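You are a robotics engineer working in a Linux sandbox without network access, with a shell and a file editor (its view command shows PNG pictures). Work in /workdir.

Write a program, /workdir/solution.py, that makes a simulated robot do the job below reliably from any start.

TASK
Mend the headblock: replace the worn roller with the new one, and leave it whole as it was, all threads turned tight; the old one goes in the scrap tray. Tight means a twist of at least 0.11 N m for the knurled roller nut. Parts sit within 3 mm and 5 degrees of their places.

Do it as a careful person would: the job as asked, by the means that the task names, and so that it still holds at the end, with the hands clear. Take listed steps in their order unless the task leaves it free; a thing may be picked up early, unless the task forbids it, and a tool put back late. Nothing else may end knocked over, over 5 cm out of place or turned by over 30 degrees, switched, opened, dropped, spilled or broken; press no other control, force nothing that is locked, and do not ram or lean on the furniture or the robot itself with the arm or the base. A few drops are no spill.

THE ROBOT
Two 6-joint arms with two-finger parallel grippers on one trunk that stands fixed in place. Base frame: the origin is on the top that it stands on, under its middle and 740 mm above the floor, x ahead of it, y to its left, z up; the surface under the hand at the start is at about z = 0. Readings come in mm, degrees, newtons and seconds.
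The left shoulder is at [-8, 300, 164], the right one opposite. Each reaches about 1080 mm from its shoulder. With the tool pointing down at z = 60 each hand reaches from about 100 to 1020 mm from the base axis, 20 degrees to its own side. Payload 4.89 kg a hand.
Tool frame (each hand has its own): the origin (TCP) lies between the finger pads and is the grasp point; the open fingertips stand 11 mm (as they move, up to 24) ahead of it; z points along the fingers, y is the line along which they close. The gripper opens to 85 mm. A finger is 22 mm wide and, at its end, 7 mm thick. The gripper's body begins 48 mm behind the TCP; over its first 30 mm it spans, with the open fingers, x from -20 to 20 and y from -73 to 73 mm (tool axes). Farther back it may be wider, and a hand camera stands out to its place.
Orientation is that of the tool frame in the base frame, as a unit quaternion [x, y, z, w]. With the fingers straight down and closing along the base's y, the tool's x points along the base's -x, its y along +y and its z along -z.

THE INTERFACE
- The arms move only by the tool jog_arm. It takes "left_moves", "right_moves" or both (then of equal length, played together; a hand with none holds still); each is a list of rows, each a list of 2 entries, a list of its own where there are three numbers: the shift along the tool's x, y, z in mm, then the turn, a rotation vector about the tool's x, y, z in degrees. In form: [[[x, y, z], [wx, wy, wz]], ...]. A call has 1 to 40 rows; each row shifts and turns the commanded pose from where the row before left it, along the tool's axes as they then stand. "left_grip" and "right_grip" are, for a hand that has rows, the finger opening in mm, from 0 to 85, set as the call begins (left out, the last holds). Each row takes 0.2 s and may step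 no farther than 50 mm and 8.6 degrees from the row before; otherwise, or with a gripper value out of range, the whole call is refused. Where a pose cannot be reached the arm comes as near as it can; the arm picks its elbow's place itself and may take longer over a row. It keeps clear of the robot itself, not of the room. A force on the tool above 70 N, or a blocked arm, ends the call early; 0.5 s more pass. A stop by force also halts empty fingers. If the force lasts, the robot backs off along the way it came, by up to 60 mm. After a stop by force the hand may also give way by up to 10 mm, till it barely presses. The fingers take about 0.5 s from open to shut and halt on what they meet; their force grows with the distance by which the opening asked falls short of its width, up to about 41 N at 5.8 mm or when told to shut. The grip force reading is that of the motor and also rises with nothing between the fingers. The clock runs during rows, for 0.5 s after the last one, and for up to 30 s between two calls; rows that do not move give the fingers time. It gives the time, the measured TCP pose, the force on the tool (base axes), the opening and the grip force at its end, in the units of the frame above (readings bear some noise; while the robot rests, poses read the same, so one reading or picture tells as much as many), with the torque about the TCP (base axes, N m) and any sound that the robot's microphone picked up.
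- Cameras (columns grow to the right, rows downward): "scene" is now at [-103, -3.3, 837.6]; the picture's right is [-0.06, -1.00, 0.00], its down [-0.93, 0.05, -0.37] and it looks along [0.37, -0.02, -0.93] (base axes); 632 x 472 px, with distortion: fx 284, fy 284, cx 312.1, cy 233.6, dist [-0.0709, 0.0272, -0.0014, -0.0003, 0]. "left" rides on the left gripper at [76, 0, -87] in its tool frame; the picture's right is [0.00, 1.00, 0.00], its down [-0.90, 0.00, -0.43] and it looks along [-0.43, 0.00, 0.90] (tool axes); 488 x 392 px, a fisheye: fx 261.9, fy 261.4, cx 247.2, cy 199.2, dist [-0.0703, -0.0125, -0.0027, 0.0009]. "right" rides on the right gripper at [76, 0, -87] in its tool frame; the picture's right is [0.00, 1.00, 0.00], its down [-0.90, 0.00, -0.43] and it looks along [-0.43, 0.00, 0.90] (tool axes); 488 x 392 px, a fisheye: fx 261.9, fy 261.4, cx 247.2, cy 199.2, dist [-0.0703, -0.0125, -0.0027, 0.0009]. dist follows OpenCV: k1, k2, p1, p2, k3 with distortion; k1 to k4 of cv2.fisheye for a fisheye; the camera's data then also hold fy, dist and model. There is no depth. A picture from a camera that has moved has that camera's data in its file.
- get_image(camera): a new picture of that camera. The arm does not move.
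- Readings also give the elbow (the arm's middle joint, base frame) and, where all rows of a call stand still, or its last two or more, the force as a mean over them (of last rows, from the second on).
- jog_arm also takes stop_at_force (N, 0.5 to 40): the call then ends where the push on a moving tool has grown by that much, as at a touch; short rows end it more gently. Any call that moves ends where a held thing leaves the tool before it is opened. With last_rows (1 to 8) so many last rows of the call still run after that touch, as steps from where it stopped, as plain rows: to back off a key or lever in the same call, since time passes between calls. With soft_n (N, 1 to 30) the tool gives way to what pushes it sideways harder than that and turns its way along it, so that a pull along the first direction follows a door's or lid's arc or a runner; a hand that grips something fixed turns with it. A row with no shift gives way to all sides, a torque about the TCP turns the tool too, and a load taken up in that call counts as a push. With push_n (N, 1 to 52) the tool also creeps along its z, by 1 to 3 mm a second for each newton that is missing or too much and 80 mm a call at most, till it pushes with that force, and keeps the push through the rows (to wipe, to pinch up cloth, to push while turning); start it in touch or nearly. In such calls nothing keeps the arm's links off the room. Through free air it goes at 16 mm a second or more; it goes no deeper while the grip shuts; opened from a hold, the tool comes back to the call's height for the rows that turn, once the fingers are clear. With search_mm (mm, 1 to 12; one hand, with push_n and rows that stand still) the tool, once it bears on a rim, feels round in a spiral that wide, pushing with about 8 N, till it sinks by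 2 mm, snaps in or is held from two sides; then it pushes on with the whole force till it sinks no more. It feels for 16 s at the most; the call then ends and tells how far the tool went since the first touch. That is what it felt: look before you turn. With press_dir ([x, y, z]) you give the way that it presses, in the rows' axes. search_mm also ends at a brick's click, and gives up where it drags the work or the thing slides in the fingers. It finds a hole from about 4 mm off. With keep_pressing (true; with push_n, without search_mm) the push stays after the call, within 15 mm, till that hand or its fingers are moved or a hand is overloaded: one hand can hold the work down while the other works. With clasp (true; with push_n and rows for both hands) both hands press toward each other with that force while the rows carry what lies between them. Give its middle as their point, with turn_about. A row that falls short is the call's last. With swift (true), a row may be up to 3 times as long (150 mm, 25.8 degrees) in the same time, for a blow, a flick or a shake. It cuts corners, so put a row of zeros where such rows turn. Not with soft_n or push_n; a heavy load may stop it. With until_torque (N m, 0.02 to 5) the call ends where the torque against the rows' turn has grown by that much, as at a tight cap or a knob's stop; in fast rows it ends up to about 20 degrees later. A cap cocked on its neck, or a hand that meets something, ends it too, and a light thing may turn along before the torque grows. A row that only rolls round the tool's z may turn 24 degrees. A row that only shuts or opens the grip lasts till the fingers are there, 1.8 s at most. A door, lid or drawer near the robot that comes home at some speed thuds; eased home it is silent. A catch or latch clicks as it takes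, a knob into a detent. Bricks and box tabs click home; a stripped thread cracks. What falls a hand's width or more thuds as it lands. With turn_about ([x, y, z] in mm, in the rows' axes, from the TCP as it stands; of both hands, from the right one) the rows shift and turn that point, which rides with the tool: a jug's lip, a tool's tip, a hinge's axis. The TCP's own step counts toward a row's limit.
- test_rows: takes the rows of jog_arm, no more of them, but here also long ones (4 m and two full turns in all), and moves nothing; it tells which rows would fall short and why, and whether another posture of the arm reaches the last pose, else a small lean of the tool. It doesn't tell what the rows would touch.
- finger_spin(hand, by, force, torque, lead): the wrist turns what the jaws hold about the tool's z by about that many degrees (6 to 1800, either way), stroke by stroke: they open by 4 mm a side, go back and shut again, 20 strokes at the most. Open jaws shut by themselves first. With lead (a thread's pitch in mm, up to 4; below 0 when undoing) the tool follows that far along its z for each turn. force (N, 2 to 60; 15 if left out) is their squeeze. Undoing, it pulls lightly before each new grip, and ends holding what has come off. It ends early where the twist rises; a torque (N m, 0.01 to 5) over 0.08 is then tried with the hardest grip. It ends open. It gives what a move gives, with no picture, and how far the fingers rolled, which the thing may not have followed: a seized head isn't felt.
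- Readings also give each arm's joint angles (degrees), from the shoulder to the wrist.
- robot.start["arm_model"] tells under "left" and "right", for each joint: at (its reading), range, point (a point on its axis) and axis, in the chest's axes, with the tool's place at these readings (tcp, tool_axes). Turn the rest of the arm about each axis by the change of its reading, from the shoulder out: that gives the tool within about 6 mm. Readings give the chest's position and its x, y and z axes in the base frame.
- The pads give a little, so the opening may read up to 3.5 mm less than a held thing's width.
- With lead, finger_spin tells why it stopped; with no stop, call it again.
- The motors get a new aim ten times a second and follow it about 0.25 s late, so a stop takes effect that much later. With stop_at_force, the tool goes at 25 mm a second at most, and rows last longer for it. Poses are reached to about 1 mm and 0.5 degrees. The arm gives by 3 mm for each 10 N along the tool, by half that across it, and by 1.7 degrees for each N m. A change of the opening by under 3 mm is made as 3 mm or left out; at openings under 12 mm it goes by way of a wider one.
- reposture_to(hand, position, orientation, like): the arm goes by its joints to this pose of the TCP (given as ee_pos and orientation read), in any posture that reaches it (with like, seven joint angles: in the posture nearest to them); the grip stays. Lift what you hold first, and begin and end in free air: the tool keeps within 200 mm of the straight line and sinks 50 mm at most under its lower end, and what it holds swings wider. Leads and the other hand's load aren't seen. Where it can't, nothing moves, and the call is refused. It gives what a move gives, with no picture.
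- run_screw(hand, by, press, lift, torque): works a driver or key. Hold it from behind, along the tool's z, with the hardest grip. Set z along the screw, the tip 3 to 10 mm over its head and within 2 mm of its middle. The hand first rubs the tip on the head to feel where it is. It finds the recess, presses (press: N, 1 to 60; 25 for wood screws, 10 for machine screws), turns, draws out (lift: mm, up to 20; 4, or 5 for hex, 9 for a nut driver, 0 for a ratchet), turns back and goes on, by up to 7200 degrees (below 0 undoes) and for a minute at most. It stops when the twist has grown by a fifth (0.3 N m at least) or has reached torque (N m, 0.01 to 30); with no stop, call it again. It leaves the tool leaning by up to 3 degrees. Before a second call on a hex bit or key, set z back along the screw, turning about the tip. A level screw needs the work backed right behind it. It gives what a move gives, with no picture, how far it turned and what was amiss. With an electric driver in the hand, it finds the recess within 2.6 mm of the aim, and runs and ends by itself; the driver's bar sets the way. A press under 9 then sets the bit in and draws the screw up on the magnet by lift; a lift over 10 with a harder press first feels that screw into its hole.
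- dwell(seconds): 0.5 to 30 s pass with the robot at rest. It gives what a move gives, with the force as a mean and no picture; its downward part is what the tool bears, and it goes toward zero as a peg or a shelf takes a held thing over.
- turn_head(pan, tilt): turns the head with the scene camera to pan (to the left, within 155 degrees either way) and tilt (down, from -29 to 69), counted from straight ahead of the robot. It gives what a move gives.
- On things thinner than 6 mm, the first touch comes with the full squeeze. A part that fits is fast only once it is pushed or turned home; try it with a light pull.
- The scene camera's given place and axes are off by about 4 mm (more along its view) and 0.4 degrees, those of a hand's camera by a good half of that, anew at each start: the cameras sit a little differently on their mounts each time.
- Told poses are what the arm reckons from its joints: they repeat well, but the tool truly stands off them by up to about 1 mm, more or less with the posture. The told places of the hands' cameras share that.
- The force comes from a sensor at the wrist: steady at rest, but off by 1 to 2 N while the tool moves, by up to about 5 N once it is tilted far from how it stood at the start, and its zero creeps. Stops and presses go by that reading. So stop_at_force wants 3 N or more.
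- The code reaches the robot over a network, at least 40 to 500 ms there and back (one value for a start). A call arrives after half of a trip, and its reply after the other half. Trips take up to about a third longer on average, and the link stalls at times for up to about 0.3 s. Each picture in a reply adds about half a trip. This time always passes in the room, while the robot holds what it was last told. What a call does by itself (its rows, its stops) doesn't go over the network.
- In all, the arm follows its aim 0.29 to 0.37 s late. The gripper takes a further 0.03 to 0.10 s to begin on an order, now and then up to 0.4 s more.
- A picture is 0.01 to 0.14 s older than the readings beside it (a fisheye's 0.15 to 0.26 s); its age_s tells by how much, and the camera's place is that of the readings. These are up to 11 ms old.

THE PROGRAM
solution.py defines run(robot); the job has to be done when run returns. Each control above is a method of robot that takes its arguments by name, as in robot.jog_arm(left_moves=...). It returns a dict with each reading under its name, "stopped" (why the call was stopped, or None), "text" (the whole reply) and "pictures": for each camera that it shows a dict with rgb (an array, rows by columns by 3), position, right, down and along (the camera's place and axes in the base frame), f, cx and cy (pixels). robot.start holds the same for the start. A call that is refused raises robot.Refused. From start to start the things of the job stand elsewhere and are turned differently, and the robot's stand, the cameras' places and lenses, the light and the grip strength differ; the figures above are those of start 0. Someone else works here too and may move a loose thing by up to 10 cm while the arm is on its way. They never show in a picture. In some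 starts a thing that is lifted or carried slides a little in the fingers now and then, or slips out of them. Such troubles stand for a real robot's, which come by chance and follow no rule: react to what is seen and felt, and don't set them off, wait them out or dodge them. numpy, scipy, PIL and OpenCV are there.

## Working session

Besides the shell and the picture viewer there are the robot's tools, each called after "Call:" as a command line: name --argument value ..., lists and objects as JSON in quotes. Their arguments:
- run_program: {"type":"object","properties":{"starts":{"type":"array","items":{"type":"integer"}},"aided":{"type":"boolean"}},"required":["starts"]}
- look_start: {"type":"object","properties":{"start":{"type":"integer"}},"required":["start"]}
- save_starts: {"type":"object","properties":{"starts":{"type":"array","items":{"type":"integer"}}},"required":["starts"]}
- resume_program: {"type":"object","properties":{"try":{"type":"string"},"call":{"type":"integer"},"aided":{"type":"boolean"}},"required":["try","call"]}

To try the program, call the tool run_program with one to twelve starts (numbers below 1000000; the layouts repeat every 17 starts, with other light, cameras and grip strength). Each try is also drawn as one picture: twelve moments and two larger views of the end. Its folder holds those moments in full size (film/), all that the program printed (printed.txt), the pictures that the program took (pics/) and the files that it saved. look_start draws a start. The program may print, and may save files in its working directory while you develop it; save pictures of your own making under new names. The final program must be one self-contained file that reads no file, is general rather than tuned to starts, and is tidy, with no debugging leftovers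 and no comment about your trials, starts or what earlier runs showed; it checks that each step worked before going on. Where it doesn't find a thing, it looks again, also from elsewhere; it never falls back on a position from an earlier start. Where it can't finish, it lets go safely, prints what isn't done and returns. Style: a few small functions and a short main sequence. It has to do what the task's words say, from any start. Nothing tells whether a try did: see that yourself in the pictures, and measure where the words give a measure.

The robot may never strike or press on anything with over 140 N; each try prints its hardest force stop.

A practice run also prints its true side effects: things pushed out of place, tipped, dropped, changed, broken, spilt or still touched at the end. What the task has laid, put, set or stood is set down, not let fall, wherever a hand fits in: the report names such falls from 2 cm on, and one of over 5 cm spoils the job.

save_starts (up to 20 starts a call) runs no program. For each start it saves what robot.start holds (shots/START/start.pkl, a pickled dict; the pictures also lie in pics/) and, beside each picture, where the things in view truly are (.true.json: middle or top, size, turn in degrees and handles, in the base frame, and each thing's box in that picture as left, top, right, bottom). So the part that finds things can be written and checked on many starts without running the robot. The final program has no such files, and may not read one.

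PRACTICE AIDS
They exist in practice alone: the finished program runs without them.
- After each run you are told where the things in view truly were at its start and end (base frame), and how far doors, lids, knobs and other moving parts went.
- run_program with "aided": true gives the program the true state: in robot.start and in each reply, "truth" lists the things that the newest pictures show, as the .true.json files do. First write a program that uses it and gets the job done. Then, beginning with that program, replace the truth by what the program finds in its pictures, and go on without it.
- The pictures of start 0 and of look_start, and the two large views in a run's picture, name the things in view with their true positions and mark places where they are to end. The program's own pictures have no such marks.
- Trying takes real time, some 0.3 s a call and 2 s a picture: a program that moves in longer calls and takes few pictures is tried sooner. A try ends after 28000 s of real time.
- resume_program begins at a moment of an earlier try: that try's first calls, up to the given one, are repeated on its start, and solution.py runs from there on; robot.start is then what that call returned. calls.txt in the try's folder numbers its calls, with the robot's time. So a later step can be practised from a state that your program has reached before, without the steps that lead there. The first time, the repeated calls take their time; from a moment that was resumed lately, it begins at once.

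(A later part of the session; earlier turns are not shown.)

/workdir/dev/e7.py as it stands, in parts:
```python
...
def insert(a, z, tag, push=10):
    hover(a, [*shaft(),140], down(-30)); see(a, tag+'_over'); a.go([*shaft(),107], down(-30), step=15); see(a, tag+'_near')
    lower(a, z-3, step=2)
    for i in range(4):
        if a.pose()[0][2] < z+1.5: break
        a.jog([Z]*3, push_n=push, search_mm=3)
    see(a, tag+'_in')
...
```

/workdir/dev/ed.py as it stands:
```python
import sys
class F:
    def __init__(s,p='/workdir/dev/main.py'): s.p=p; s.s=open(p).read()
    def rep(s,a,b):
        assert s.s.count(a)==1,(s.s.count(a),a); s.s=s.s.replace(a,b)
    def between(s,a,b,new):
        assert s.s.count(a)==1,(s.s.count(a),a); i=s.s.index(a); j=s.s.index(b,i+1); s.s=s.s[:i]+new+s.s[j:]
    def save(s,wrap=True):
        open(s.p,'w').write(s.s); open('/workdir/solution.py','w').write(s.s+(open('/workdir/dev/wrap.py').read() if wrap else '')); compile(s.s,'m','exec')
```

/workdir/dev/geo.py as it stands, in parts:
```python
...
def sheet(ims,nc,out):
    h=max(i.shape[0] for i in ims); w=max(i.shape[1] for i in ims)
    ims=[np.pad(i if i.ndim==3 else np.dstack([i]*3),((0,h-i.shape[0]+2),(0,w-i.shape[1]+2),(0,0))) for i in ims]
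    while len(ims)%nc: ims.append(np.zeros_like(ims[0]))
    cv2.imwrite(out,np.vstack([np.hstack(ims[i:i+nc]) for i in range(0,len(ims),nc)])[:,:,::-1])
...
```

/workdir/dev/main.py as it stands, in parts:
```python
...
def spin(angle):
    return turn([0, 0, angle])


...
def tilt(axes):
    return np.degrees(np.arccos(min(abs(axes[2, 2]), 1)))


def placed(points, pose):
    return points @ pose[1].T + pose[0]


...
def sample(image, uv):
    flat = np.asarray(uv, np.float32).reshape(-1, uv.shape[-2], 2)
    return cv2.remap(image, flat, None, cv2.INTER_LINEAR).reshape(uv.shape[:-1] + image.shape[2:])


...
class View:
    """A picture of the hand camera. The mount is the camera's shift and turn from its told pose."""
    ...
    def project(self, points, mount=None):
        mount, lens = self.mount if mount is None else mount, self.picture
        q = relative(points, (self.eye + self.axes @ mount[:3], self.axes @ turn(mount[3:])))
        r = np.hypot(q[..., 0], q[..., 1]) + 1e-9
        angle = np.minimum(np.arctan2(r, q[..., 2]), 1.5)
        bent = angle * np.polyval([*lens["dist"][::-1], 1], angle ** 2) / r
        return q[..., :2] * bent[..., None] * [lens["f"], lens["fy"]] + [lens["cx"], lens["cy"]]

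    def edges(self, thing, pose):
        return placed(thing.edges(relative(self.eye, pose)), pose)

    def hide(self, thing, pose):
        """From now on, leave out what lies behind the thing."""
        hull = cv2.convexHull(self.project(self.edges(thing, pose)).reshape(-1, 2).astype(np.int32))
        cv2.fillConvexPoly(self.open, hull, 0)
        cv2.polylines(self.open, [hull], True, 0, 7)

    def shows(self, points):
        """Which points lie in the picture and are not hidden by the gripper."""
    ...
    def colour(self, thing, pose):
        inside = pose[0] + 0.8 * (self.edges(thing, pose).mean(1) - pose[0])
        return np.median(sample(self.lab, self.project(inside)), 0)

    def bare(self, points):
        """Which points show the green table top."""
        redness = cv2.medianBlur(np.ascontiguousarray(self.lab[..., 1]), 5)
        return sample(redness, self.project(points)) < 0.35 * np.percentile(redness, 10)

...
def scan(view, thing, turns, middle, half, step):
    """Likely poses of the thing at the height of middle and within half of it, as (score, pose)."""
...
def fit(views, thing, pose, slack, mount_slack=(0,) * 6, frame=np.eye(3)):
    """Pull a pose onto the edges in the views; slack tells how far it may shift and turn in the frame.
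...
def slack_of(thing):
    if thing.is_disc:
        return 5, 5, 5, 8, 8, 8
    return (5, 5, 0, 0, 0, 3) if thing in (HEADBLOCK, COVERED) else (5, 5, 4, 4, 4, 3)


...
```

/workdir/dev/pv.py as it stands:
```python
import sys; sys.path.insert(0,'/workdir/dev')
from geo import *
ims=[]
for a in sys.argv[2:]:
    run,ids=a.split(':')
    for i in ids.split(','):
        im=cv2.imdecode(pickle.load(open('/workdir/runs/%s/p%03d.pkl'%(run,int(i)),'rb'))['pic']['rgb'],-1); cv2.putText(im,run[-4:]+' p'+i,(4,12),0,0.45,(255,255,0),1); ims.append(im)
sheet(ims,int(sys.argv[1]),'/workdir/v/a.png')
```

```bash
cd /workdir && grep -n "step slip_on new" -A70 runs/012_start25/log.txt | cut -c1-125 | head -100
```

```text
125:== step slip_on new roller at call 87
126-  #88 jog t379 275.8,130.0,274.8 F 0,-1,-0 w43.2 
127-#89 p20 276,130,275 yaw 0
128-    fit find new roller q0.55 476.3,98.4,23.9 tilt 85.4 hd -92.4 err 357.3,159.4,6.9 T90 
129-    fit find new roller q0.59 458.8,100.7,47.9 tilt 87.3 hd -92.2 err 339.8,161.7,30.9 T90 
130-    fit find new roller q0.59 459.6,100.6,47.4 tilt 87.1 hd -92.5 err 340.6,161.6,30.4 T90 
131-    fit find new roller q0.54 487.1,98.4,23.7 tilt 87.9 hd -92.1 err 368.1,159.4,6.7 T90 
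132-  #90 jog t387 529.5,60.1,141.3 F 0,-0,0 w43.2 
133-#91 p21 530,60,141 yaw -90
134-    fit find new roller q0.45 494.5,101.4,44.1 tilt 84.3 hd -90.3 err 375.5,162.4,27.1 T90 
135-  #92 jog t389 494.6,101.4,140.2 F 0,-1,0 w43.2 
136-#93 p22 495,101,140 yaw -90
137-  #94 jog t391 529.8,60.3,140.2 F 0,-1,-0 w43.2 
138-#95 p23 530,60,140 yaw -90
139-  #96 jog t392 546.5,59.1,139.3 F -0,-1,0 w43.2 
140-#97 p24 546,59,139 yaw -90
141-    fit find new roller q0.50 518.6,95.9,4.4 tilt 81.0 hd -94.0 err 399.6,156.9,-12.6 T90 
142-  #98 jog t394 518.5,95.4,140.4 F 0,-1,0 w43.2 
143-#99 p25 518,95,140 yaw -90
144-  #100 jog t396 555.9,58.0,139.7 F 0,-1,0 w43.2 
145-#101 p26 556,58,140 yaw -90
146-  #102 jog t400 230.1,-18.5,274.6 F 0,-1,0 w43.2 
147-#103 p27 230,-18,275 yaw -90
148-    fit find new roller q0.48 121.2,-61.4,18.8 tilt 89.9 hd 92.9 err 2.2,-0.4,1.8 T90 
149-    fit find new roller q0.44 235.8,-233.2,17.9 tilt 83.4 hd 57.8 err 116.8,-172.2,0.9 T90 
150-    fit find new roller q0.42 235.0,-201.6,47.5 tilt 57.1 hd 77.0 err 116.0,-140.6,30.5 T90 
151-    fit find new roller q0.42 235.6,-203.9,16.9 tilt 75.6 hd 73.6 err 116.6,-142.9,-0.1 T90 
152-  #104 jog t406 191.2,-102.6,139.5 F 0,-0,-0 w43.2 
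153-#105 p28 191,-103,140 yaw -90
154-    fit find new roller q0.48 120.4,-62.5,16.8 tilt 89.6 hd -9.0 err 1.4,-1.5,-0.2 T90 
155-    fit find new roller q0.53 161.5,-90.0,25.9 tilt 75.8 hd -90.8 err 42.5,-29.0,8.9 T90 
156-    fit find new roller q0.39 134.5,-61.3,17.2 tilt 76.6 hd 178.4 err 15.5,-0.3,0.2 T90 
157-  #106 jog t408 161.5,-89.5,140.1 F 0,-1,0 w43.2 
158-#107 p29 162,-90,140 yaw -90
159-    fit find new roller q0.42 149.7,-62.8,26.5 tilt 84.2 hd 179.7 err 30.7,-1.8,9.5 T90 
160-    fit find new roller q0.39 122.9,-59.8,26.8 tilt 86.8 hd 58.9 err 3.9,1.2,9.8 T90 
161-    fit find new roller q0.38 144.1,-130.1,26.5 tilt 88.0 hd -179.8 err 25.1,-69.1,9.5 T90 
162-    fit find new roller q0.36 143.5,-119.5,26.3 tilt 85.6 hd 179.5 err 24.5,-58.5,9.3 T90 
163-  #108 jog t413 276.4,-150.2,274.4 F 0,-0,0 w43.2 
164-#109 p30 276,-150,274 yaw -0
165-    fit find new roller q0.52 516.2,-182.7,18.5 tilt 85.8 hd 155.0 err 397.2,-121.7,1.5 T90 
166-    fit find new roller q0.40 191.7,-287.2,48.8 tilt 80.1 hd -28.8 err 72.7,-226.2,31.8 T90 
167-  #110 jog t421 298.0,220.3,275.7 F 0,-2,0 w43.2 
168-#111 p31 298,220,276 yaw -90
169-    fit find new roller q0.62 355.5,340.4,55.2 tilt 79.1 hd 0.5 err 236.5,401.4,38.2 T90 
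170-    fit find new roller q0.59 357.2,312.7,48.0 tilt 79.1 hd 0.3 err 238.2,373.7,31.0 T90 
171-    fit find new roller q0.60 361.0,372.5,10.0 tilt 79.5 hd 1.7 err 242.0,433.5,-7.0 T90 
172-    fit find new roller q0.62 356.0,328.0,52.1 tilt 80.1 hd 0.5 err 237.0,389.0,35.1 T90 
173-  #112 jog t427 426.2,299.9,140.1 F 0,-1,-0 w43.2 
174-#113 p32 426,300,140 yaw -90
175-  #114 jog t429 426.3,288.4,140.5 F 0,-0,0 w43.2 
176-#115 p33 426,288,140 yaw -90
177-    fit find new roller q0.40 387.1,370.0,58.8 tilt 74.3 hd -179.8 err 268.1,431.0,41.8 T90 
178-  #116 jog t431 431.4,332.4,140.0 F 0,-1,-0 w43.2 
179-#117 p34 431,332,140 yaw -90
180-    fit find new roller q0.48 380.9,381.5,20.1 tilt 74.8 hd 179.8 err 261.9,442.5,3.1 T90 
181-    fit find new roller q0.51 381.4,407.0,21.1 tilt 75.7 hd 179.7 err 262.4,468.0,4.1 T90 
182-    fit find new roller q0.51 382.6,393.8,19.7 tilt 81.4 hd 179.0 err 263.6,454.8,2.7 T90 
183-  #118 jog t433 381.0,406.6,139.8 F 1,-2,-0 w43.2 
184-#119 p35 381,407,140 yaw -90
185-    fit find new roller q0.56 379.8,397.0,29.3 tilt 87.8 hd -179.4 err 260.8,458.0,12.3 T90 
186-    fit find new roller q0.62 380.2,425.3,30.3 tilt 89.7 hd 161.1 err 261.2,486.3,13.3 T90 
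187-    fit find new roller q0.55 379.6,434.7,26.5 tilt 88.3 hd -179.8 err 260.6,495.7,9.5 T90 
188-    fit find new roller q0.50 364.0,446.8,15.2 tilt 87.8 hd 179.8 err 245.0,507.8,-1.8 T90 
189-    fit settle new roller q0.31 378.3,409.3,-1.5 tilt 86.9 hd 178.3 err 259.3,470.3,-18.5 T90 
190-    fit settle new roller q0.11 379.4,412.0,-1.5 tilt 0.0 hd 178.2 err 260.4,473.0,-18.5 T90 
191-  #120 jog t435 426.5,272.4,140.4 F 0,-1,-0 w43.2 
192-#121 p36 426,272,140 yaw -90
193-    fit find new roller q0.40 400.5,305.4,60.4 tilt 74.5 hd -85.0 err 281.5,366.4,43.4 T90 
194-  #122 jog t440 400.8,331.1,274.4 F 0,-2,0 w43.2 
195-#123 p37 401,331,274 yaw 0
--
212:== step slip_on new roller at call 131
213-  #132 jog t465 276.0,130.1,274.0 F 0,-1,0 w43.2 
214-#133 p42 276,130,274 yaw 0
215-    fit find new roller q0.58 537.3,99.3,50.8 tilt 84.3 hd -90.1 err 418.3,160.3,33.8 T90 
216-    fit find new roller q0.46 566.0,96.2,25.9 tilt 84.2 hd -89.6 err 447.0,157.2,8.9 T90 
217-    fit find new roller q0.48 255.5,-77.4,47.1 tilt 55.3 hd -89.9 err 136.5,-16.4,30.1 T90 
218-    fit find new roller q0.58 481.0,98.9,22.0 tilt 85.5 hd -92.4 err 362.0,159.9,5.0 T90 
219-  #134 jog t472 467.1,59.0,140.0 F 0,-1,0 w43.2 
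220-#135 p43 467,59,140 yaw -90
221-    fit find new roller q0.39 535.2,102.9,59.3 tilt 85.0 hd -89.2 err 416.2,163.9,42.3 T90 
222-  #136 jog t474 551.4,59.0,139.5 F 0,-1,-0 w43.2 
223-#137 p44 551,59,140 yaw -90
224-  #138 jog t478 184.8,-117.0,140.4 F 0,-1,0 w43.2 
225-#139 p45 185,-117,140 yaw -90
226-    fit find new roller q0.59 224.5,-90.3,27.2 tilt 77.1 hd -93.8 err 105.5,-29.3,10.2 T90 
227-    fit find new roller q0.40 247.5,-85.3,45.2 tilt 75.6 hd -88.6 err 128.5,-24.3,28.2 T90 
228-  #140 jog t480 225.1,-90.6,141.0 F 0,-1,-0 w43.2 
229-#141 p46 225,-91,141 yaw -90
230-    fit find new roller q0.46 264.3,-106.1,29.5 tilt 68.9 hd -89.7 err 145.3,-45.1,12.5 T90 
231-    fit find new roller q0.63 254.7,-86.3,39.3 tilt 67.6 hd -90.2 err 135.7,-25.3,22.3 T90 
232-    fit find new roller q0.50 191.0,-85.0,36.1 tilt 76.0 hd -89.6 err 72.0,-24.0,19.1 T90 
233-    fit settle new roller q0.34 254.1,-111.7,-47.6 tilt 72.0 hd -90.4 err 135.1,-50.7,-64.6 T90 
234-    fit settle new roller q0.06 254.2,-110.6,-47.6 tilt 0.0 hd -90.4 err 135.2,-49.6,-64.6 T90 
235-  #142 jog t484 495.2,56.9,140.1 F 0,-1,-0 w43.2 
236-#143 p47 495,57,140 yaw -90
237-    fit find new roller q0.36 544.8,98.5,24.0 tilt 82.1 hd -88.9 err 425.8,159.5,7.0 T90 
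238-    fit find new roller q0.54 579.7,99.0,29.3 tilt 80.0 hd -88.6 err 460.7,160.0,12.3 T90 
239-    fit find new roller q0.54 575.8,98.1,25.3 tilt 79.5 hd -88.5 err 456.8,159.1,8.3 T90 
```

```bash
cd /workdir && python3 dev/pv.py 3 012_start25:20,27,28,29,31,35; grep -n "^#" runs/012_start25/log.txt | sed -n '47,62p' | cut -c1-60
```

```text
236:#143 p47 495,57,140 yaw -90
241:#145 p48 576,98,140 yaw -90
243:#147 p49 230,-19,276 yaw -90
248:#149 p50 191,-101,140 yaw -90
252:#151 p51 121,-62,141 yaw -90
265:#159 p52 458,234,139 yaw -90
273:#166 p53 458,155,139 yaw -90
276:#168 p54 461,247,140 yaw -90
290:#177 p55 462,168,140 yaw -90
292:#179 p56 400,330,275 yaw 0
297:#181 p57 475,181,140 yaw -90
300:#183 p58 410,219,140 yaw -90
311:#191 p59 203,-259,140 yaw -30
320:#198 p60 205,-258,140 yaw -30
325:#200 p61 507,124,140 yaw -90
328:#202 p62 436,162,140 yaw -90
```

View /workdir/v/a.png

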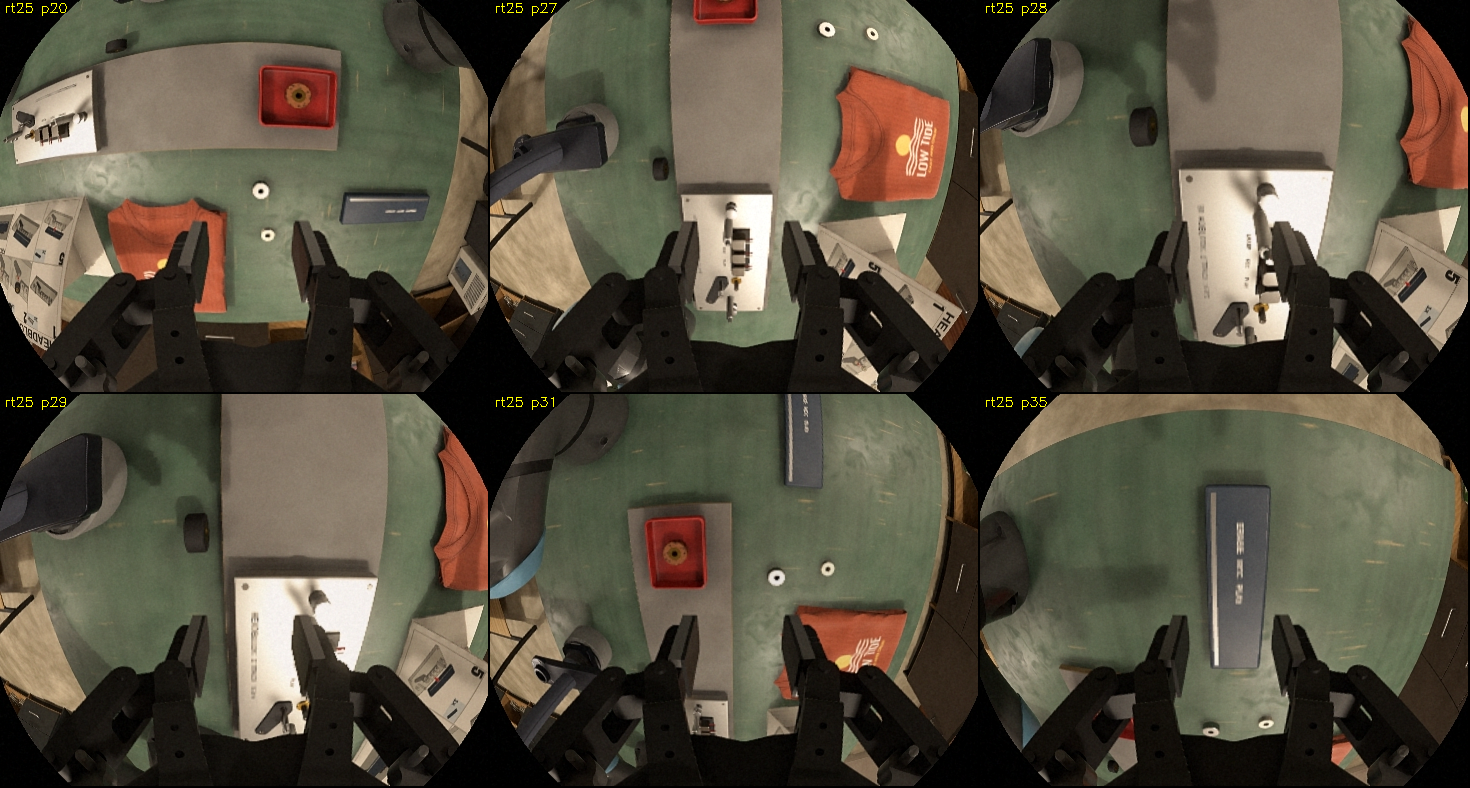

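```bash
cd /workdir && cat > dev/e1.py <<'E'
import sys; sys.path.insert(0,'/workdir/dev')
from ed import F
f=F()
f.rep('''    def bare(self, points):''','''    def stands_out(self, thing, pose):
        """Share of the thing's outline that shows and differs from what surrounds it."""
        points = self.edges(thing, pose).mean(1)
        middle, ways = self.project(pose[0]), np.array([spin(a)[:2, 0] for a in range(0, 360, 15)])
        extent = ((self.project(points) - middle) @ ways.T).max(0)
        radius = (extent / np.maximum(ways @ ways.T, 1e-3)).min(1, keepdims=True)
        inner, outer = (sample(self.lab, middle + (radius + margin) * ways) for margin in (-2.2, 2.2))
        return np.mean(np.linalg.norm(inner - outer, axis=1) > 6) * np.mean(self.shows(points))

    def bare(self, points):''')
f.save()
E
python3 dev/e1.py
cat > dev/ld.py <<'E'
import sys,glob,pickle,cv2,numpy as np; sys.path.insert(0,'/workdir/dev')
import main as S
NAMES={'new roller':S.NEW,'worn roller':S.WORN,'roller spacer':S.SPACER,'knurled roller nut':S.NUT,'head cover':S.COVER,'scrap tray':S.TRAY}
BY={t.name:t for t in NAMES.values()}
def load(p):
    d=pickle.load(open(p,'rb')); pic=dict(d['pic']); pic['rgb']=cv2.imdecode(pic['rgb'],-1)
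    v=S.View(pic,d['tool'],d['opening'],d['mount'])
    if d['held']:
        g=d['grasp']; v.hide(BY[d['held']],(S.placed(g[0],d['tool']),d['tool'][1]@g[1]))
    return v,d
E
cat > dev/t1.py <<'E'
from ld import *
from multiprocessing import Pool
def one(p):
    v,d=load(p); out=[]
    if d['held']: return out
    for name in ('new roller','roller spacer','knurled roller nut','worn roller'):
        th=NAMES[name]; t=d['truth'].get(name)
        x,y,z=d['tool'][0]
        lv=[th.height/2+zz for zz in (11.3,38)]
        if z>250:
            ticks=np.arange(-240,300,120); mids=[[x+a,y+b,c] for a in ticks for b in ticks for c in lv]; half=64
        else: mids=[[x+a,y+b,lv[0]] for a in(-60,60) for b in (-60,60)]; half=64
        hits=[h for m in mids for h in S.scan(v,th,S.DISC_TURNS,np.array(m,float),half,1.0)]
        hits=sorted(hits,key=lambda h:-h[0])[:80]
        k=0
        for rank,(sc,pose) in enumerate(hits):
            if not th.tint(*v.colour(th,pose)): continue
            true=t is not None and np.linalg.norm(v.project(pose[0])-v.project(np.array(t['centre'],float)))<6
            k+=1
            if k>8 and not true: continue
            s0=v.stands_out(th,pose)
            q,p2,_=S.fit([v],th,pose,S.slack_of(th))
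            out.append((p[-22:],name,z>250,true,t['tilt'] if t else -1,t['centre'][2] if t else -1,k,sc,s0,q,v.stands_out(th,p2),*np.round(p2[0])))
    return out
if __name__=='__main__':
    ps=sorted(glob.glob('/workdir/runs/01[0-2]_*/p*.pkl')); print(len(ps))
    with Pool(8) as P: r=sum(P.map(one,ps,chunksize=2),[])
    pickle.dump(r,open('/workdir/dev/t1.pkl','wb'))
E
nproc; cd dev && time OMP_NUM_THREADS=1 python3 t1.py
```

```text
2
431
Still running in the background as job /tmp/bash_jobs.1000/bf25bc1971e3 (pid 3800).
```

```bash
cd /workdir/dev && cat > t1b.py <<'E'
import pickle,numpy as np
r=pickle.load(open('t1.pkl','rb'))
pc=lambda a:' '.join('%.2f'%x for x in np.percentile(a,[0,5,25,50,95,100])) if len(a) else '-'
for name in ('new roller','roller spacer','knurled roller nut','worn roller'):
  for ov in (True,False):
    R=[x for x in r if x[1]==name and x[2]==ov]
    best={}
    for x in R:
        if x[3] and x[5]<42 and (x[0] not in best or x[9]>best[x[0]][9]): best[x[0]]=x
    for lab,T in (('flat',[x for x in best.values() if x[4]<20]),('edge',[x for x in best.values() if x[4]>=20])):
        if T: print(name[:8],'ov' if ov else 'cl',lab,len(T),'q',pc([x[9] for x in T]),'| so',pc([x[10] for x in T]),'| s0',pc([x[8] for x in T]))
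    F=[x for x in R if not x[3] and x[9]>0.38]
    print('    false',len(F),'so',pc([x[10] for x in F]),' n(so>.7)',sum(x[10]>.7 for x in F),' n(so>.8)',sum(x[10]>.8 for x in F))
E
python3 t1b.py
```

```text
new roll ov flat 4 q 0.80 0.80 0.80 0.81 0.83 0.83 | so 1.00 1.00 1.00 1.00 1.00 1.00 | s0 1.00 1.00 1.00 1.00 1.00 1.00
new roll ov edge 12 q 0.39 0.41 0.46 0.49 0.55 0.56 | so 0.92 0.94 1.00 1.00 1.00 1.00 | s0 0.92 0.92 1.00 1.00 1.00 1.00
    false 401 so 0.42 0.62 0.75 0.83 1.00 1.00  n(so>.7) 359  n(so>.8) 231
new roll cl flat 15 q 0.57 0.69 0.78 0.81 0.87 0.87 | so 1.00 1.00 1.00 1.00 1.00 1.00 | s0 1.00 1.00 1.00 1.00 1.00 1.00
new roll cl edge 18 q 0.35 0.40 0.45 0.50 0.63 0.66 | so 0.71 0.78 0.88 1.00 1.00 1.00 | s0 0.25 0.43 0.64 0.90 1.00 1.00
    false 1042 so 0.17 0.38 0.67 0.71 0.88 1.00  n(so>.7) 669  n(so>.8) 128
roller s ov flat 8 q 0.70 0.70 0.71 0.73 0.86 0.87 | so 0.92 0.95 1.00 1.00 1.00 1.00 | s0 1.00 1.00 1.00 1.00 1.00 1.00
    false 447 so 0.46 0.75 0.88 0.92 1.00 1.00  n(so>.7) 438  n(so>.8) 398
roller s cl flat 38 q 0.70 0.72 0.79 0.81 0.92 0.93 | so 0.38 0.52 1.00 1.00 1.00 1.00 | s0 0.40 0.58 1.00 1.00 1.00 1.00
    false 1269 so 0.17 0.42 0.71 0.79 1.00 1.00  n(so>.7) 997  n(so>.8) 602
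knurled  ov flat 9 q 0.71 0.71 0.72 0.74 0.85 0.89 | so 0.96 0.96 0.96 0.96 1.00 1.00 | s0 0.88 0.89 0.96 0.96 1.00 1.00
    false 405 so 0.42 0.62 0.79 0.92 1.00 1.00  n(so>.7) 354  n(so>.8) 297
knurled  cl flat 34 q 0.62 0.69 0.72 0.75 0.79 0.79 | so 0.67 0.69 0.96 1.00 1.00 1.00 | s0 0.61 0.70 0.91 0.96 1.00 1.00
    false 887 so 0.16 0.50 0.71 0.79 1.00 1.00  n(so>.7) 687  n(so>.8) 403
worn rol ov flat 50 q 0.54 0.55 0.58 0.61 0.74 0.76 | so 1.00 1.00 1.00 1.00 1.00 1.00 | s0 1.00 1.00 1.00 1.00 1.00 1.00
    false 190 so 0.39 0.58 0.83 0.88 0.96 1.00  n(so>.7) 168  n(so>.8) 144
worn rol cl flat 26 q 0.62 0.63 0.65 0.67 0.76 0.78 | so 0.96 1.00 1.00 1.00 1.00 1.00 | s0 0.96 1.00 1.00 1.00 1.00 1.00
    false 142 so 0.23 0.30 0.50 0.67 0.92 1.00  n(so>.7) 66  n(so>.8) 35
```

```bash
cd /workdir/dev && sed -i "s/for name in ('new roller','roller spacer','knurled roller nut','worn roller'):/for name in (('new roller','roller spacer','knurled roller nut') if hash_(p)%3==0 else ('new roller',)):/; s/out.append((p\[-22:\]/out.append((p/; s/\*np.round(p2\[0\])))/pose,p2))/; s/^def one(p):/hash_=lambda p:int(p[-7:-4])\ndef one(p):/; s/Pool(8)/Pool(2)/" t1.py && time OMP_NUM_THREADS=1 OPENBLAS_NUM_THREADS=1 python3 t1.py
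```

```text
431
real	4m50.263s
user	9m33.725s
sys	0m1.706s
```

```bash
cd /workdir/dev && cat > t1c.py <<'E'
from ld import *
import itertools
r=pickle.load(open('t1.pkl','rb'))
ways=np.array([S.spin(a)[:2,0] for a in range(0,360,15)])
def so(v,th,pose,m=2.2):
    points=v.edges(th,pose).mean(1); middle=v.project(pose[0])
    ext=((v.project(points)-middle)@ways.T).max(0); rad=(ext/np.maximum(ways@ways.T,1e-3)).min(1,keepdims=True)
    own=v.colour(th,pose)
    i,o=(np.linalg.norm(S.sample(v.lab,middle+(rad+k)*ways)-own,axis=1) for k in (-m,m))
    return np.mean(o-i>5)*np.mean(v.shows(points))
R=[]
for p,g in itertools.groupby(r,lambda x:x[0]):
    v,d=load(p)
    for x in g: R.append(x[:8]+(so(v,NAMES[x[1]],x[11]),x[9],so(v,NAMES[x[1]],x[12]),x[12]))
pickle.dump(R,open('t1c.pkl','wb'))
pc=lambda a:' '.join('%.2f'%x for x in np.percentile(a,[0,5,25,50,95,100])) if len(a) else '-'
for name in ('new roller','roller spacer','knurled roller nut'):
  for ov in (True,False):
    Q=[x for x in R if x[1]==name and x[2]==ov]
    best={}
    for x in Q:
        if x[3] and x[5]<42 and (x[0] not in best or x[9]*x[10]>best[x[0]][9]*best[x[0]][10]): best[x[0]]=x
    for lab,T in (('flat',[x for x in best.values() if x[4]<20]),('edge',[x for x in best.values() if x[4]>=20])):
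        if T: print(name[:8],'ov' if ov else 'cl',lab,len(T),'q',pc([x[9] for x in T]),'| so',pc([x[10] for x in T]),'| s0',pc([x[8] for x in T]))
    F=[x for x in Q if not x[3] and x[9]>0.35]
    print('    false',len(F),'so',pc([x[10] for x in F]),' n(so>.7)',sum(x[10]>.7 for x in F),' n(so>.8)',sum(x[10]>.8 for x in F))
F=sorted([x for x in R if x[1]=='new roller' and not x[3] and x[9]>.35 and x[10]>.75],key=lambda x:-x[10])
for x in F[:14]: print(x[0][-20:],'q%.2f so%.2f'%(x[9],x[10]),np.round(x[11][0]),round(S.tilt(x[11][1])))
E
python3 t1c.py
```

```text
new roll ov flat 4 q 0.80 0.80 0.80 0.81 0.83 0.83 | so 0.62 0.63 0.66 0.79 0.95 0.96 | s0 0.62 0.63 0.66 0.79 0.99 1.00
new roll ov edge 12 q 0.38 0.41 0.46 0.49 0.55 0.56 | so 0.75 0.75 0.86 0.88 1.00 1.00 | s0 0.71 0.75 0.86 0.92 1.00 1.00
    false 429 so 0.00 0.42 0.54 0.71 0.92 1.00  n(so>.7) 247  n(so>.8) 76
new roll cl flat 15 q 0.57 0.69 0.78 0.81 0.87 0.87 | so 0.58 0.58 0.62 0.67 0.82 1.00 | s0 0.50 0.59 0.67 0.67 0.93 0.96
new roll cl edge 18 q 0.30 0.39 0.45 0.50 0.63 0.66 | so 0.58 0.62 0.70 0.88 1.00 1.00 | s0 0.21 0.28 0.54 0.75 1.00 1.00
    false 1249 so 0.04 0.25 0.49 0.67 0.83 1.00  n(so>.7) 468  n(so>.8) 69
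roller s ov flat 2 q 0.70 0.71 0.72 0.75 0.78 0.79 | so 0.96 0.96 0.97 0.98 1.00 1.00 | s0 1.00 1.00 1.00 1.00 1.00 1.00
    false 122 so 0.12 0.42 0.62 0.79 0.96 1.00  n(so>.7) 83  n(so>.8) 55
roller s cl flat 11 q 0.70 0.71 0.76 0.77 0.87 0.88 | so 0.18 0.24 0.60 0.88 1.00 1.00 | s0 0.30 0.33 0.62 0.83 1.00 1.00
    false 496 so 0.00 0.30 0.50 0.71 1.00 1.00  n(so>.7) 257  n(so>.8) 122
knurled  ov flat 3 q 0.71 0.71 0.71 0.71 0.88 0.89 | so 0.58 0.60 0.65 0.71 0.90 0.92 | s0 0.54 0.57 0.69 0.83 0.91 0.92
    false 120 so 0.04 0.17 0.53 0.75 1.00 1.00  n(so>.7) 66  n(so>.8) 44
knurled  cl flat 10 q 0.72 0.73 0.75 0.76 0.79 0.79 | so 0.46 0.51 0.62 0.67 0.69 0.71 | s0 0.46 0.53 0.64 0.71 0.77 0.79
    false 395 so 0.00 0.33 0.46 0.67 0.92 1.00  n(so>.7) 176  n(so>.8) 47
010_start20/p019.pkl q0.56 so1.00 [122. 146.  16.] 89
010_start20/p042.pkl q0.51 so1.00 [ 495. -168.   18.] 88
010_start20/p051.pkl q0.42 so1.00 [ 482. -140.   17.] 87
010_start20/p077.pkl q0.48 so1.00 [ 497. -166.   17.] 87
010_start20/p105.pkl q0.53 so1.00 [ 494. -166.   20.] 87
010_start20/p114.pkl q0.42 so1.00 [ 482. -140.   18.] 86
010_start20/p166.pkl q0.48 so1.00 [ 496. -167.   18.] 89
012_start25/p001.pkl q0.42 so1.00 [ 510. -181.   24.] 88
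012_start25/p030.pkl q0.52 so1.00 [ 516. -183.   18.] 86
010_start19/p053.pkl q0.50 so0.96 [533. -68.  18.] 89
010_start20/p001.pkl q0.51 so0.96 [ 498. -166.   18.] 87
010_start20/p086.pkl q0.43 so0.96 [ 482. -141.   17.] 88
010_start20/p136.pkl q0.53 so0.96 [ 496. -166.   17.] 86
010_start20/p145.pkl q0.39 so0.96 [ 485. -140.   20.] 90
```

```bash
cd /workdir/dev && cat > t1d.py <<'E'
from ld import *
from geo import sheet
R=pickle.load(open('t1c.pkl','rb'))
def crop(x,s=32):
    v,d=load(x[0]); im=np.ascontiguousarray(v.picture['rgb'][...,::-1]); c=v.project(x[11][0]).astype(int)
    im=cv2.copyMakeBorder(im,s,s,s,s,0)[c[1]:c[1]+2*s,c[0]:c[0]+2*s]; im=cv2.resize(im,None,fx=2.5,fy=2.5,interpolation=cv2.INTER_CUBIC)
    im=np.uint8(255*(im/255.)**0.6)
    for p in v.project(v.edges(NAMES[x[1]],x[11]).mean(1))[::3]: cv2.circle(im,tuple(((p-c+s+.5)*2.5).astype(int)),0,(0,255,255))
    cv2.putText(im,'%s q%.2f so%.2f'%('T' if x[3] else 'F',x[9],x[10]),(2,12),0,.4,(255,255,0)); return im
N=[x for x in R if x[1]=='new roller']
T=[x for x in N if x[3] and x[4]>20 and x[9]>.35]; T=list({x[0]:x for x in sorted(T,key=lambda x:x[9]*x[10])}.values())
Tf=[x for x in N if x[3] and x[4]<20 and x[9]>.6]
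F=[x for x in N if not x[3] and x[9]>.4 and x[10]>.75]
seen={}
for x in F: seen.setdefault((x[0][14:25],*np.round(x[11][0][:2]/40)),x)
F=list(seen.values()); print(len(T),len(F))
sheet([crop(x) for x in T[::3][:8]+Tf[::9][:1]+F[::max(1,len(F)//27)][:27]],9,'/workdir/v/a.png')
E
python3 t1d.py
```

```text
29 63
```

View /workdir/v/a.png

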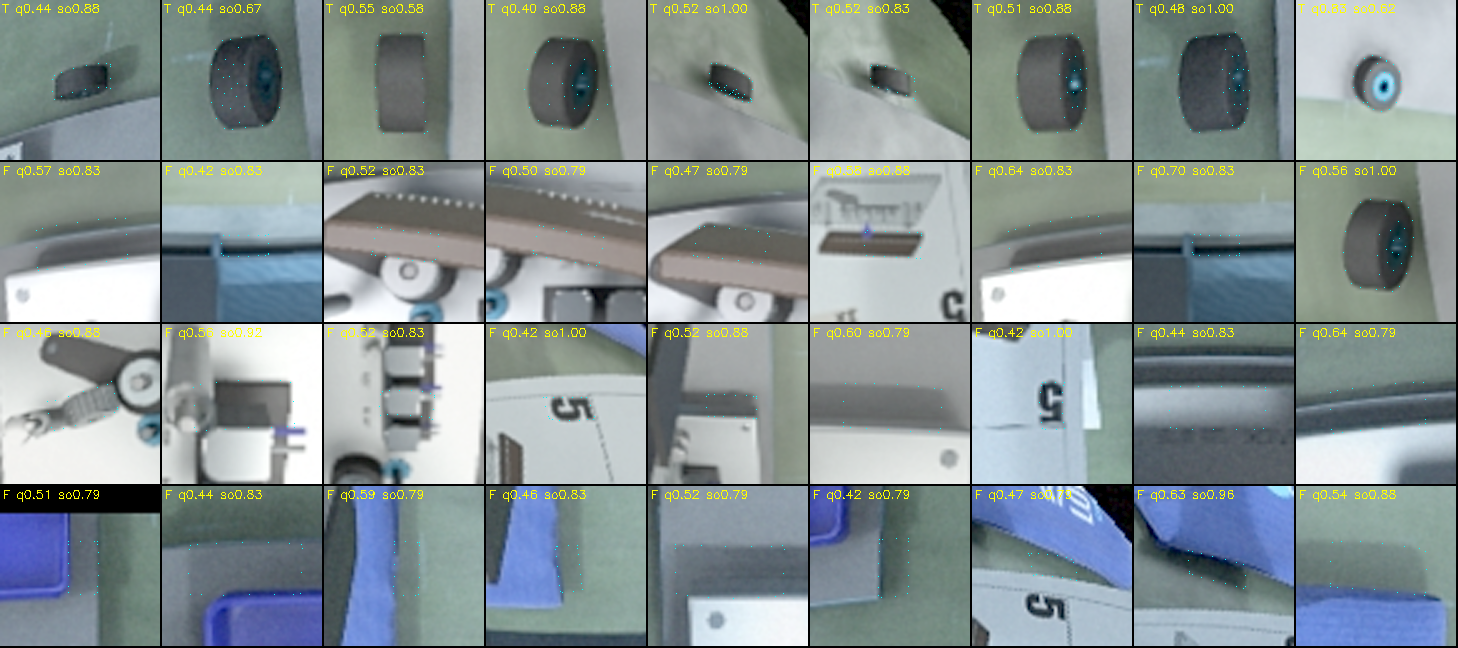

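```bash
cd /workdir/dev && cat > t1e.py <<'E'
from ld import *
import itertools
r=pickle.load(open('t1.pkl','rb'))
ways=np.array([S.spin(a)[:2,0] for a in range(0,360,10)])
def so(v,th,pose):
    points=v.edges(th,pose).mean(1); middle=v.project(pose[0])
    ext=((v.project(points)-middle)@ways.T).max(0); rad=(ext/np.maximum(ways@ways.T,1e-3)).min(1,keepdims=True)
    i,o=(S.sample(v.lab,middle+(rad+k)*ways) for k in (-2.5,2.2))
    own=np.median(i,0); w=lambda c,n=3:np.convolve(np.r_[c,c[:n]],np.ones(n)/n,'valid').min()
    do,di=(np.linalg.norm(x-own,axis=1) for x in (o,i))
    return np.array([w(do),w(do-.5*di),w(np.linalg.norm(o-i,axis=1)),w(o[:,0]-i[:,0]),w(o[:,0]-own[0]), np.mean(v.shows(points))])
R=[]
for p,g in itertools.groupby(r,lambda x:x[0]):
    v,d=load(p)
    for x in g: R.append(x[:8]+(so(v,NAMES[x[1]],x[11]),x[9],so(v,NAMES[x[1]],x[12]),x[12]))
pickle.dump(R,open('t1c.pkl','wb'))
pc=lambda a:' '.join('%5.1f'%x for x in np.percentile(a,[0,5,25,50])) if len(a) else '-'
for name in ('new roller','roller spacer','knurled roller nut'):
    Q=[x for x in R if x[1]==name and x[10][5]>.85]
    best={}
    for x in Q:
        if x[3] and x[5]<30 and (x[0] not in best or x[9]>best[x[0]][9]): best[x[0]]=x
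    F=[x for x in Q if not x[3] and x[9]>0.35 and x[11][0][0]<470]
    print(name,len(best),len(F))
    for k in range(5 if name=='new roller' else 3):
        T=[x[10][k] for x in best.values()]; print('  ',k,'true',pc(T),'pre',pc([x[8][k] for x in best.values()]),' false>2,3,4,6:',[sum(x[10][k]>t for x in F) for t in (2,3,4,6)])
E
python3 t1e.py
```

```text
new roller 49 1443
   0 true   2.1   3.6   7.4   9.9 pre   1.4   2.6   5.8   9.1  false>2,3,4,6: [np.int64(980), np.int64(683), np.int64(438), np.int64(260)]
   1 true  -3.8  -2.6   2.6   5.4 pre  -6.4  -3.5   1.6   4.5  false>2,3,4,6: [np.int64(294), np.int64(163), np.int64(104), np.int64(63)]
   2 true   1.0   2.8   9.1  12.4 pre   1.1   1.5   7.6  11.9  false>2,3,4,6: [np.int64(308), np.int64(189), np.int64(140), np.int64(99)]
   3 true  -4.2  -2.1   6.2  10.5 pre -11.4  -5.0   2.5   9.4  false>2,3,4,6: [np.int64(31), np.int64(27), np.int64(20), np.int64(17)]
   4 true  -3.8  -1.2   4.9   7.5 pre -13.9  -7.7   3.2   7.1  false>2,3,4,6: [np.int64(60), np.int64(47), np.int64(41), np.int64(36)]
roller spacer 11 541
   0 true  29.9  30.1  34.1  45.1 pre  29.5  29.9  34.5  40.1  false>2,3,4,6: [np.int64(393), np.int64(327), np.int64(274), np.int64(207)]
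   1 true   5.6   6.7  24.9  33.8 pre   6.1   7.1  25.1  34.3  false>2,3,4,6: [np.int64(208), np.int64(157), np.int64(125), np.int64(92)]
   2 true   7.3   7.6  10.6  17.1 pre   5.5   6.2  11.0  22.1  false>2,3,4,6: [np.int64(254), np.int64(169), np.int64(140), np.int64(91)]
knurled roller nut 13 473
   0 true  14.4  14.9  24.6  27.9 pre  13.4  14.7  23.3  27.5  false>2,3,4,6: [np.int64(335), np.int64(279), np.int64(245), np.int64(198)]
   1 true  -1.2   0.2   5.5   9.8 pre  -2.0   0.2   9.1  16.1  false>2,3,4,6: [np.int64(151), np.int64(125), np.int64(109), np.int64(88)]
   2 true   7.5   7.9   8.5   9.8 pre   5.2   5.4   7.9   8.6  false>2,3,4,6: [np.int64(241), np.int64(189), np.int64(152), np.int64(99)]
```

```bash
cd /workdir/dev && cat > t1f.py <<'E'
from ld import *
import itertools
from geo import sheet
r=[x for x in pickle.load(open('t1.pkl','rb')) if x[1]=='new roller']
ways=np.array([S.spin(a)[:2,0] for a in range(0,360,10)])
def so(v,th,pose):
    points=v.edges(th,pose).mean(1); middle=v.project(pose[0])
    ext=((v.project(points)-middle)@ways.T).max(0); rad=(ext/np.maximum(ways@ways.T,1e-3)).min(1,keepdims=True)
    i,o=(S.sample(v.lab,middle+(rad+k)*ways) for k in (-2.5,2.2))
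    i2,o2=(S.sample(v.lab,middle+(rad+k)*ways) for k in (-3.5,3.5))
    w=lambda c,n=3:np.convolve(np.r_[c,c[:n]],np.ones(n)/n,'valid').min()
    d=o-i; d2=o2-i2; mix=lambda d,k:d[:,0]+k*np.linalg.norm(d[:,1:],axis=1)
    return np.array([w(d[:,0],5),w(d2[:,0],5),w(mix(d,1),3),w(mix(d,1),5),w(mix(d2,1),3),w(mix(d2,1),5),w(mix(d2,.5),4), np.mean(v.shows(points))])
R=[]
for p,g in itertools.groupby(r,lambda x:x[0]):
    v,d=load(p)
    for x in g: R.append(x[:8]+(so(v,NAMES[x[1]],x[11]),x[9],so(v,NAMES[x[1]],x[12]),x[12]))
pickle.dump(R,open('t1c.pkl','wb'))
pc=lambda a:' '.join('%5.1f'%x for x in np.percentile(a,[0,5,25,50])) if len(a) else '-'
Q=[x for x in R if x[10][-1]>.85]
best={}
for x in Q:
    if x[3] and x[5]<30 and (x[0] not in best or x[9]>best[x[0]][9]): best[x[0]]=x
F=[x for x in Q if not x[3] and x[9]>0.35 and x[11][0][0]<470]
for k in range(7):
    T=[x[10][k] for x in best.values()]; print('  ',k,'true',pc(T),'pre',pc([x[8][k] for x in best.values()]),' false>2,3,4,6:',*[sum(x[10][k]>t for x in F) for t in (2,3,4,6)])
def crop(x,s=32,k=4):
    v,d=load(x[0]); im=np.ascontiguousarray(v.picture['rgb']); c=v.project(x[11][0]).astype(int)
    im=cv2.copyMakeBorder(im,s,s,s,s,0)[c[1]:c[1]+2*s,c[0]:c[0]+2*s]; im=cv2.resize(im,None,fx=2.5,fy=2.5,interpolation=cv2.INTER_CUBIC)
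    im=np.uint8(255*(im/255.)**0.6)
    for p in v.project(v.edges(NAMES[x[1]],x[11]).mean(1))[::2]: cv2.circle(im,tuple(((p-c+s+.5)*2.5).astype(int)),1,(255,255,0))
    cv2.putText(im,'%s q%.2f so%.1f'%('T' if x[3] else 'F',x[9],x[10][k]),(2,12),0,.4,(255,255,0)); return im
seen={}
for x in sorted(F,key=lambda x:-x[10][4]): seen.setdefault((x[0][14:25],*np.round(x[11][0][:2]/40)),x)
sheet([crop(x) for x in sorted(best.values(),key=lambda x:x[10][4])[:8]+list(seen.values())[:16]],8,'/workdir/v/a.png')
E
python3 t1f.py
```

```text
   0 true  -3.7  -0.3   8.1  11.6 pre  -9.8  -4.3   5.3  10.9  false>2,3,4,6: 153 55 36 26
   1 true  -4.2   1.4   7.1  10.3 pre  -5.1  -1.6   6.9   9.5  false>2,3,4,6: 266 148 82 42
   2 true  -1.3  -0.3  12.1  16.7 pre  -5.9  -2.5   9.3  16.1  false>2,3,4,6: 48 31 26 18
   3 true  -0.0   2.0  14.3  17.9 pre  -5.0  -1.5  11.8  16.7  false>2,3,4,6: 342 175 85 36
   4 true  -0.6   4.4  12.5  15.7 pre  -4.8  -0.7  11.4  15.3  false>2,3,4,6: 95 51 40 27
   5 true   0.0   4.7  14.5  17.2 pre  -4.2   2.2  13.5  17.1  false>2,3,4,6: 492 321 193 86
   6 true  -2.4   3.4  10.6  12.5 pre  -4.7  -0.5   9.2  12.1  false>2,3,4,6: 124 71 49 34
```

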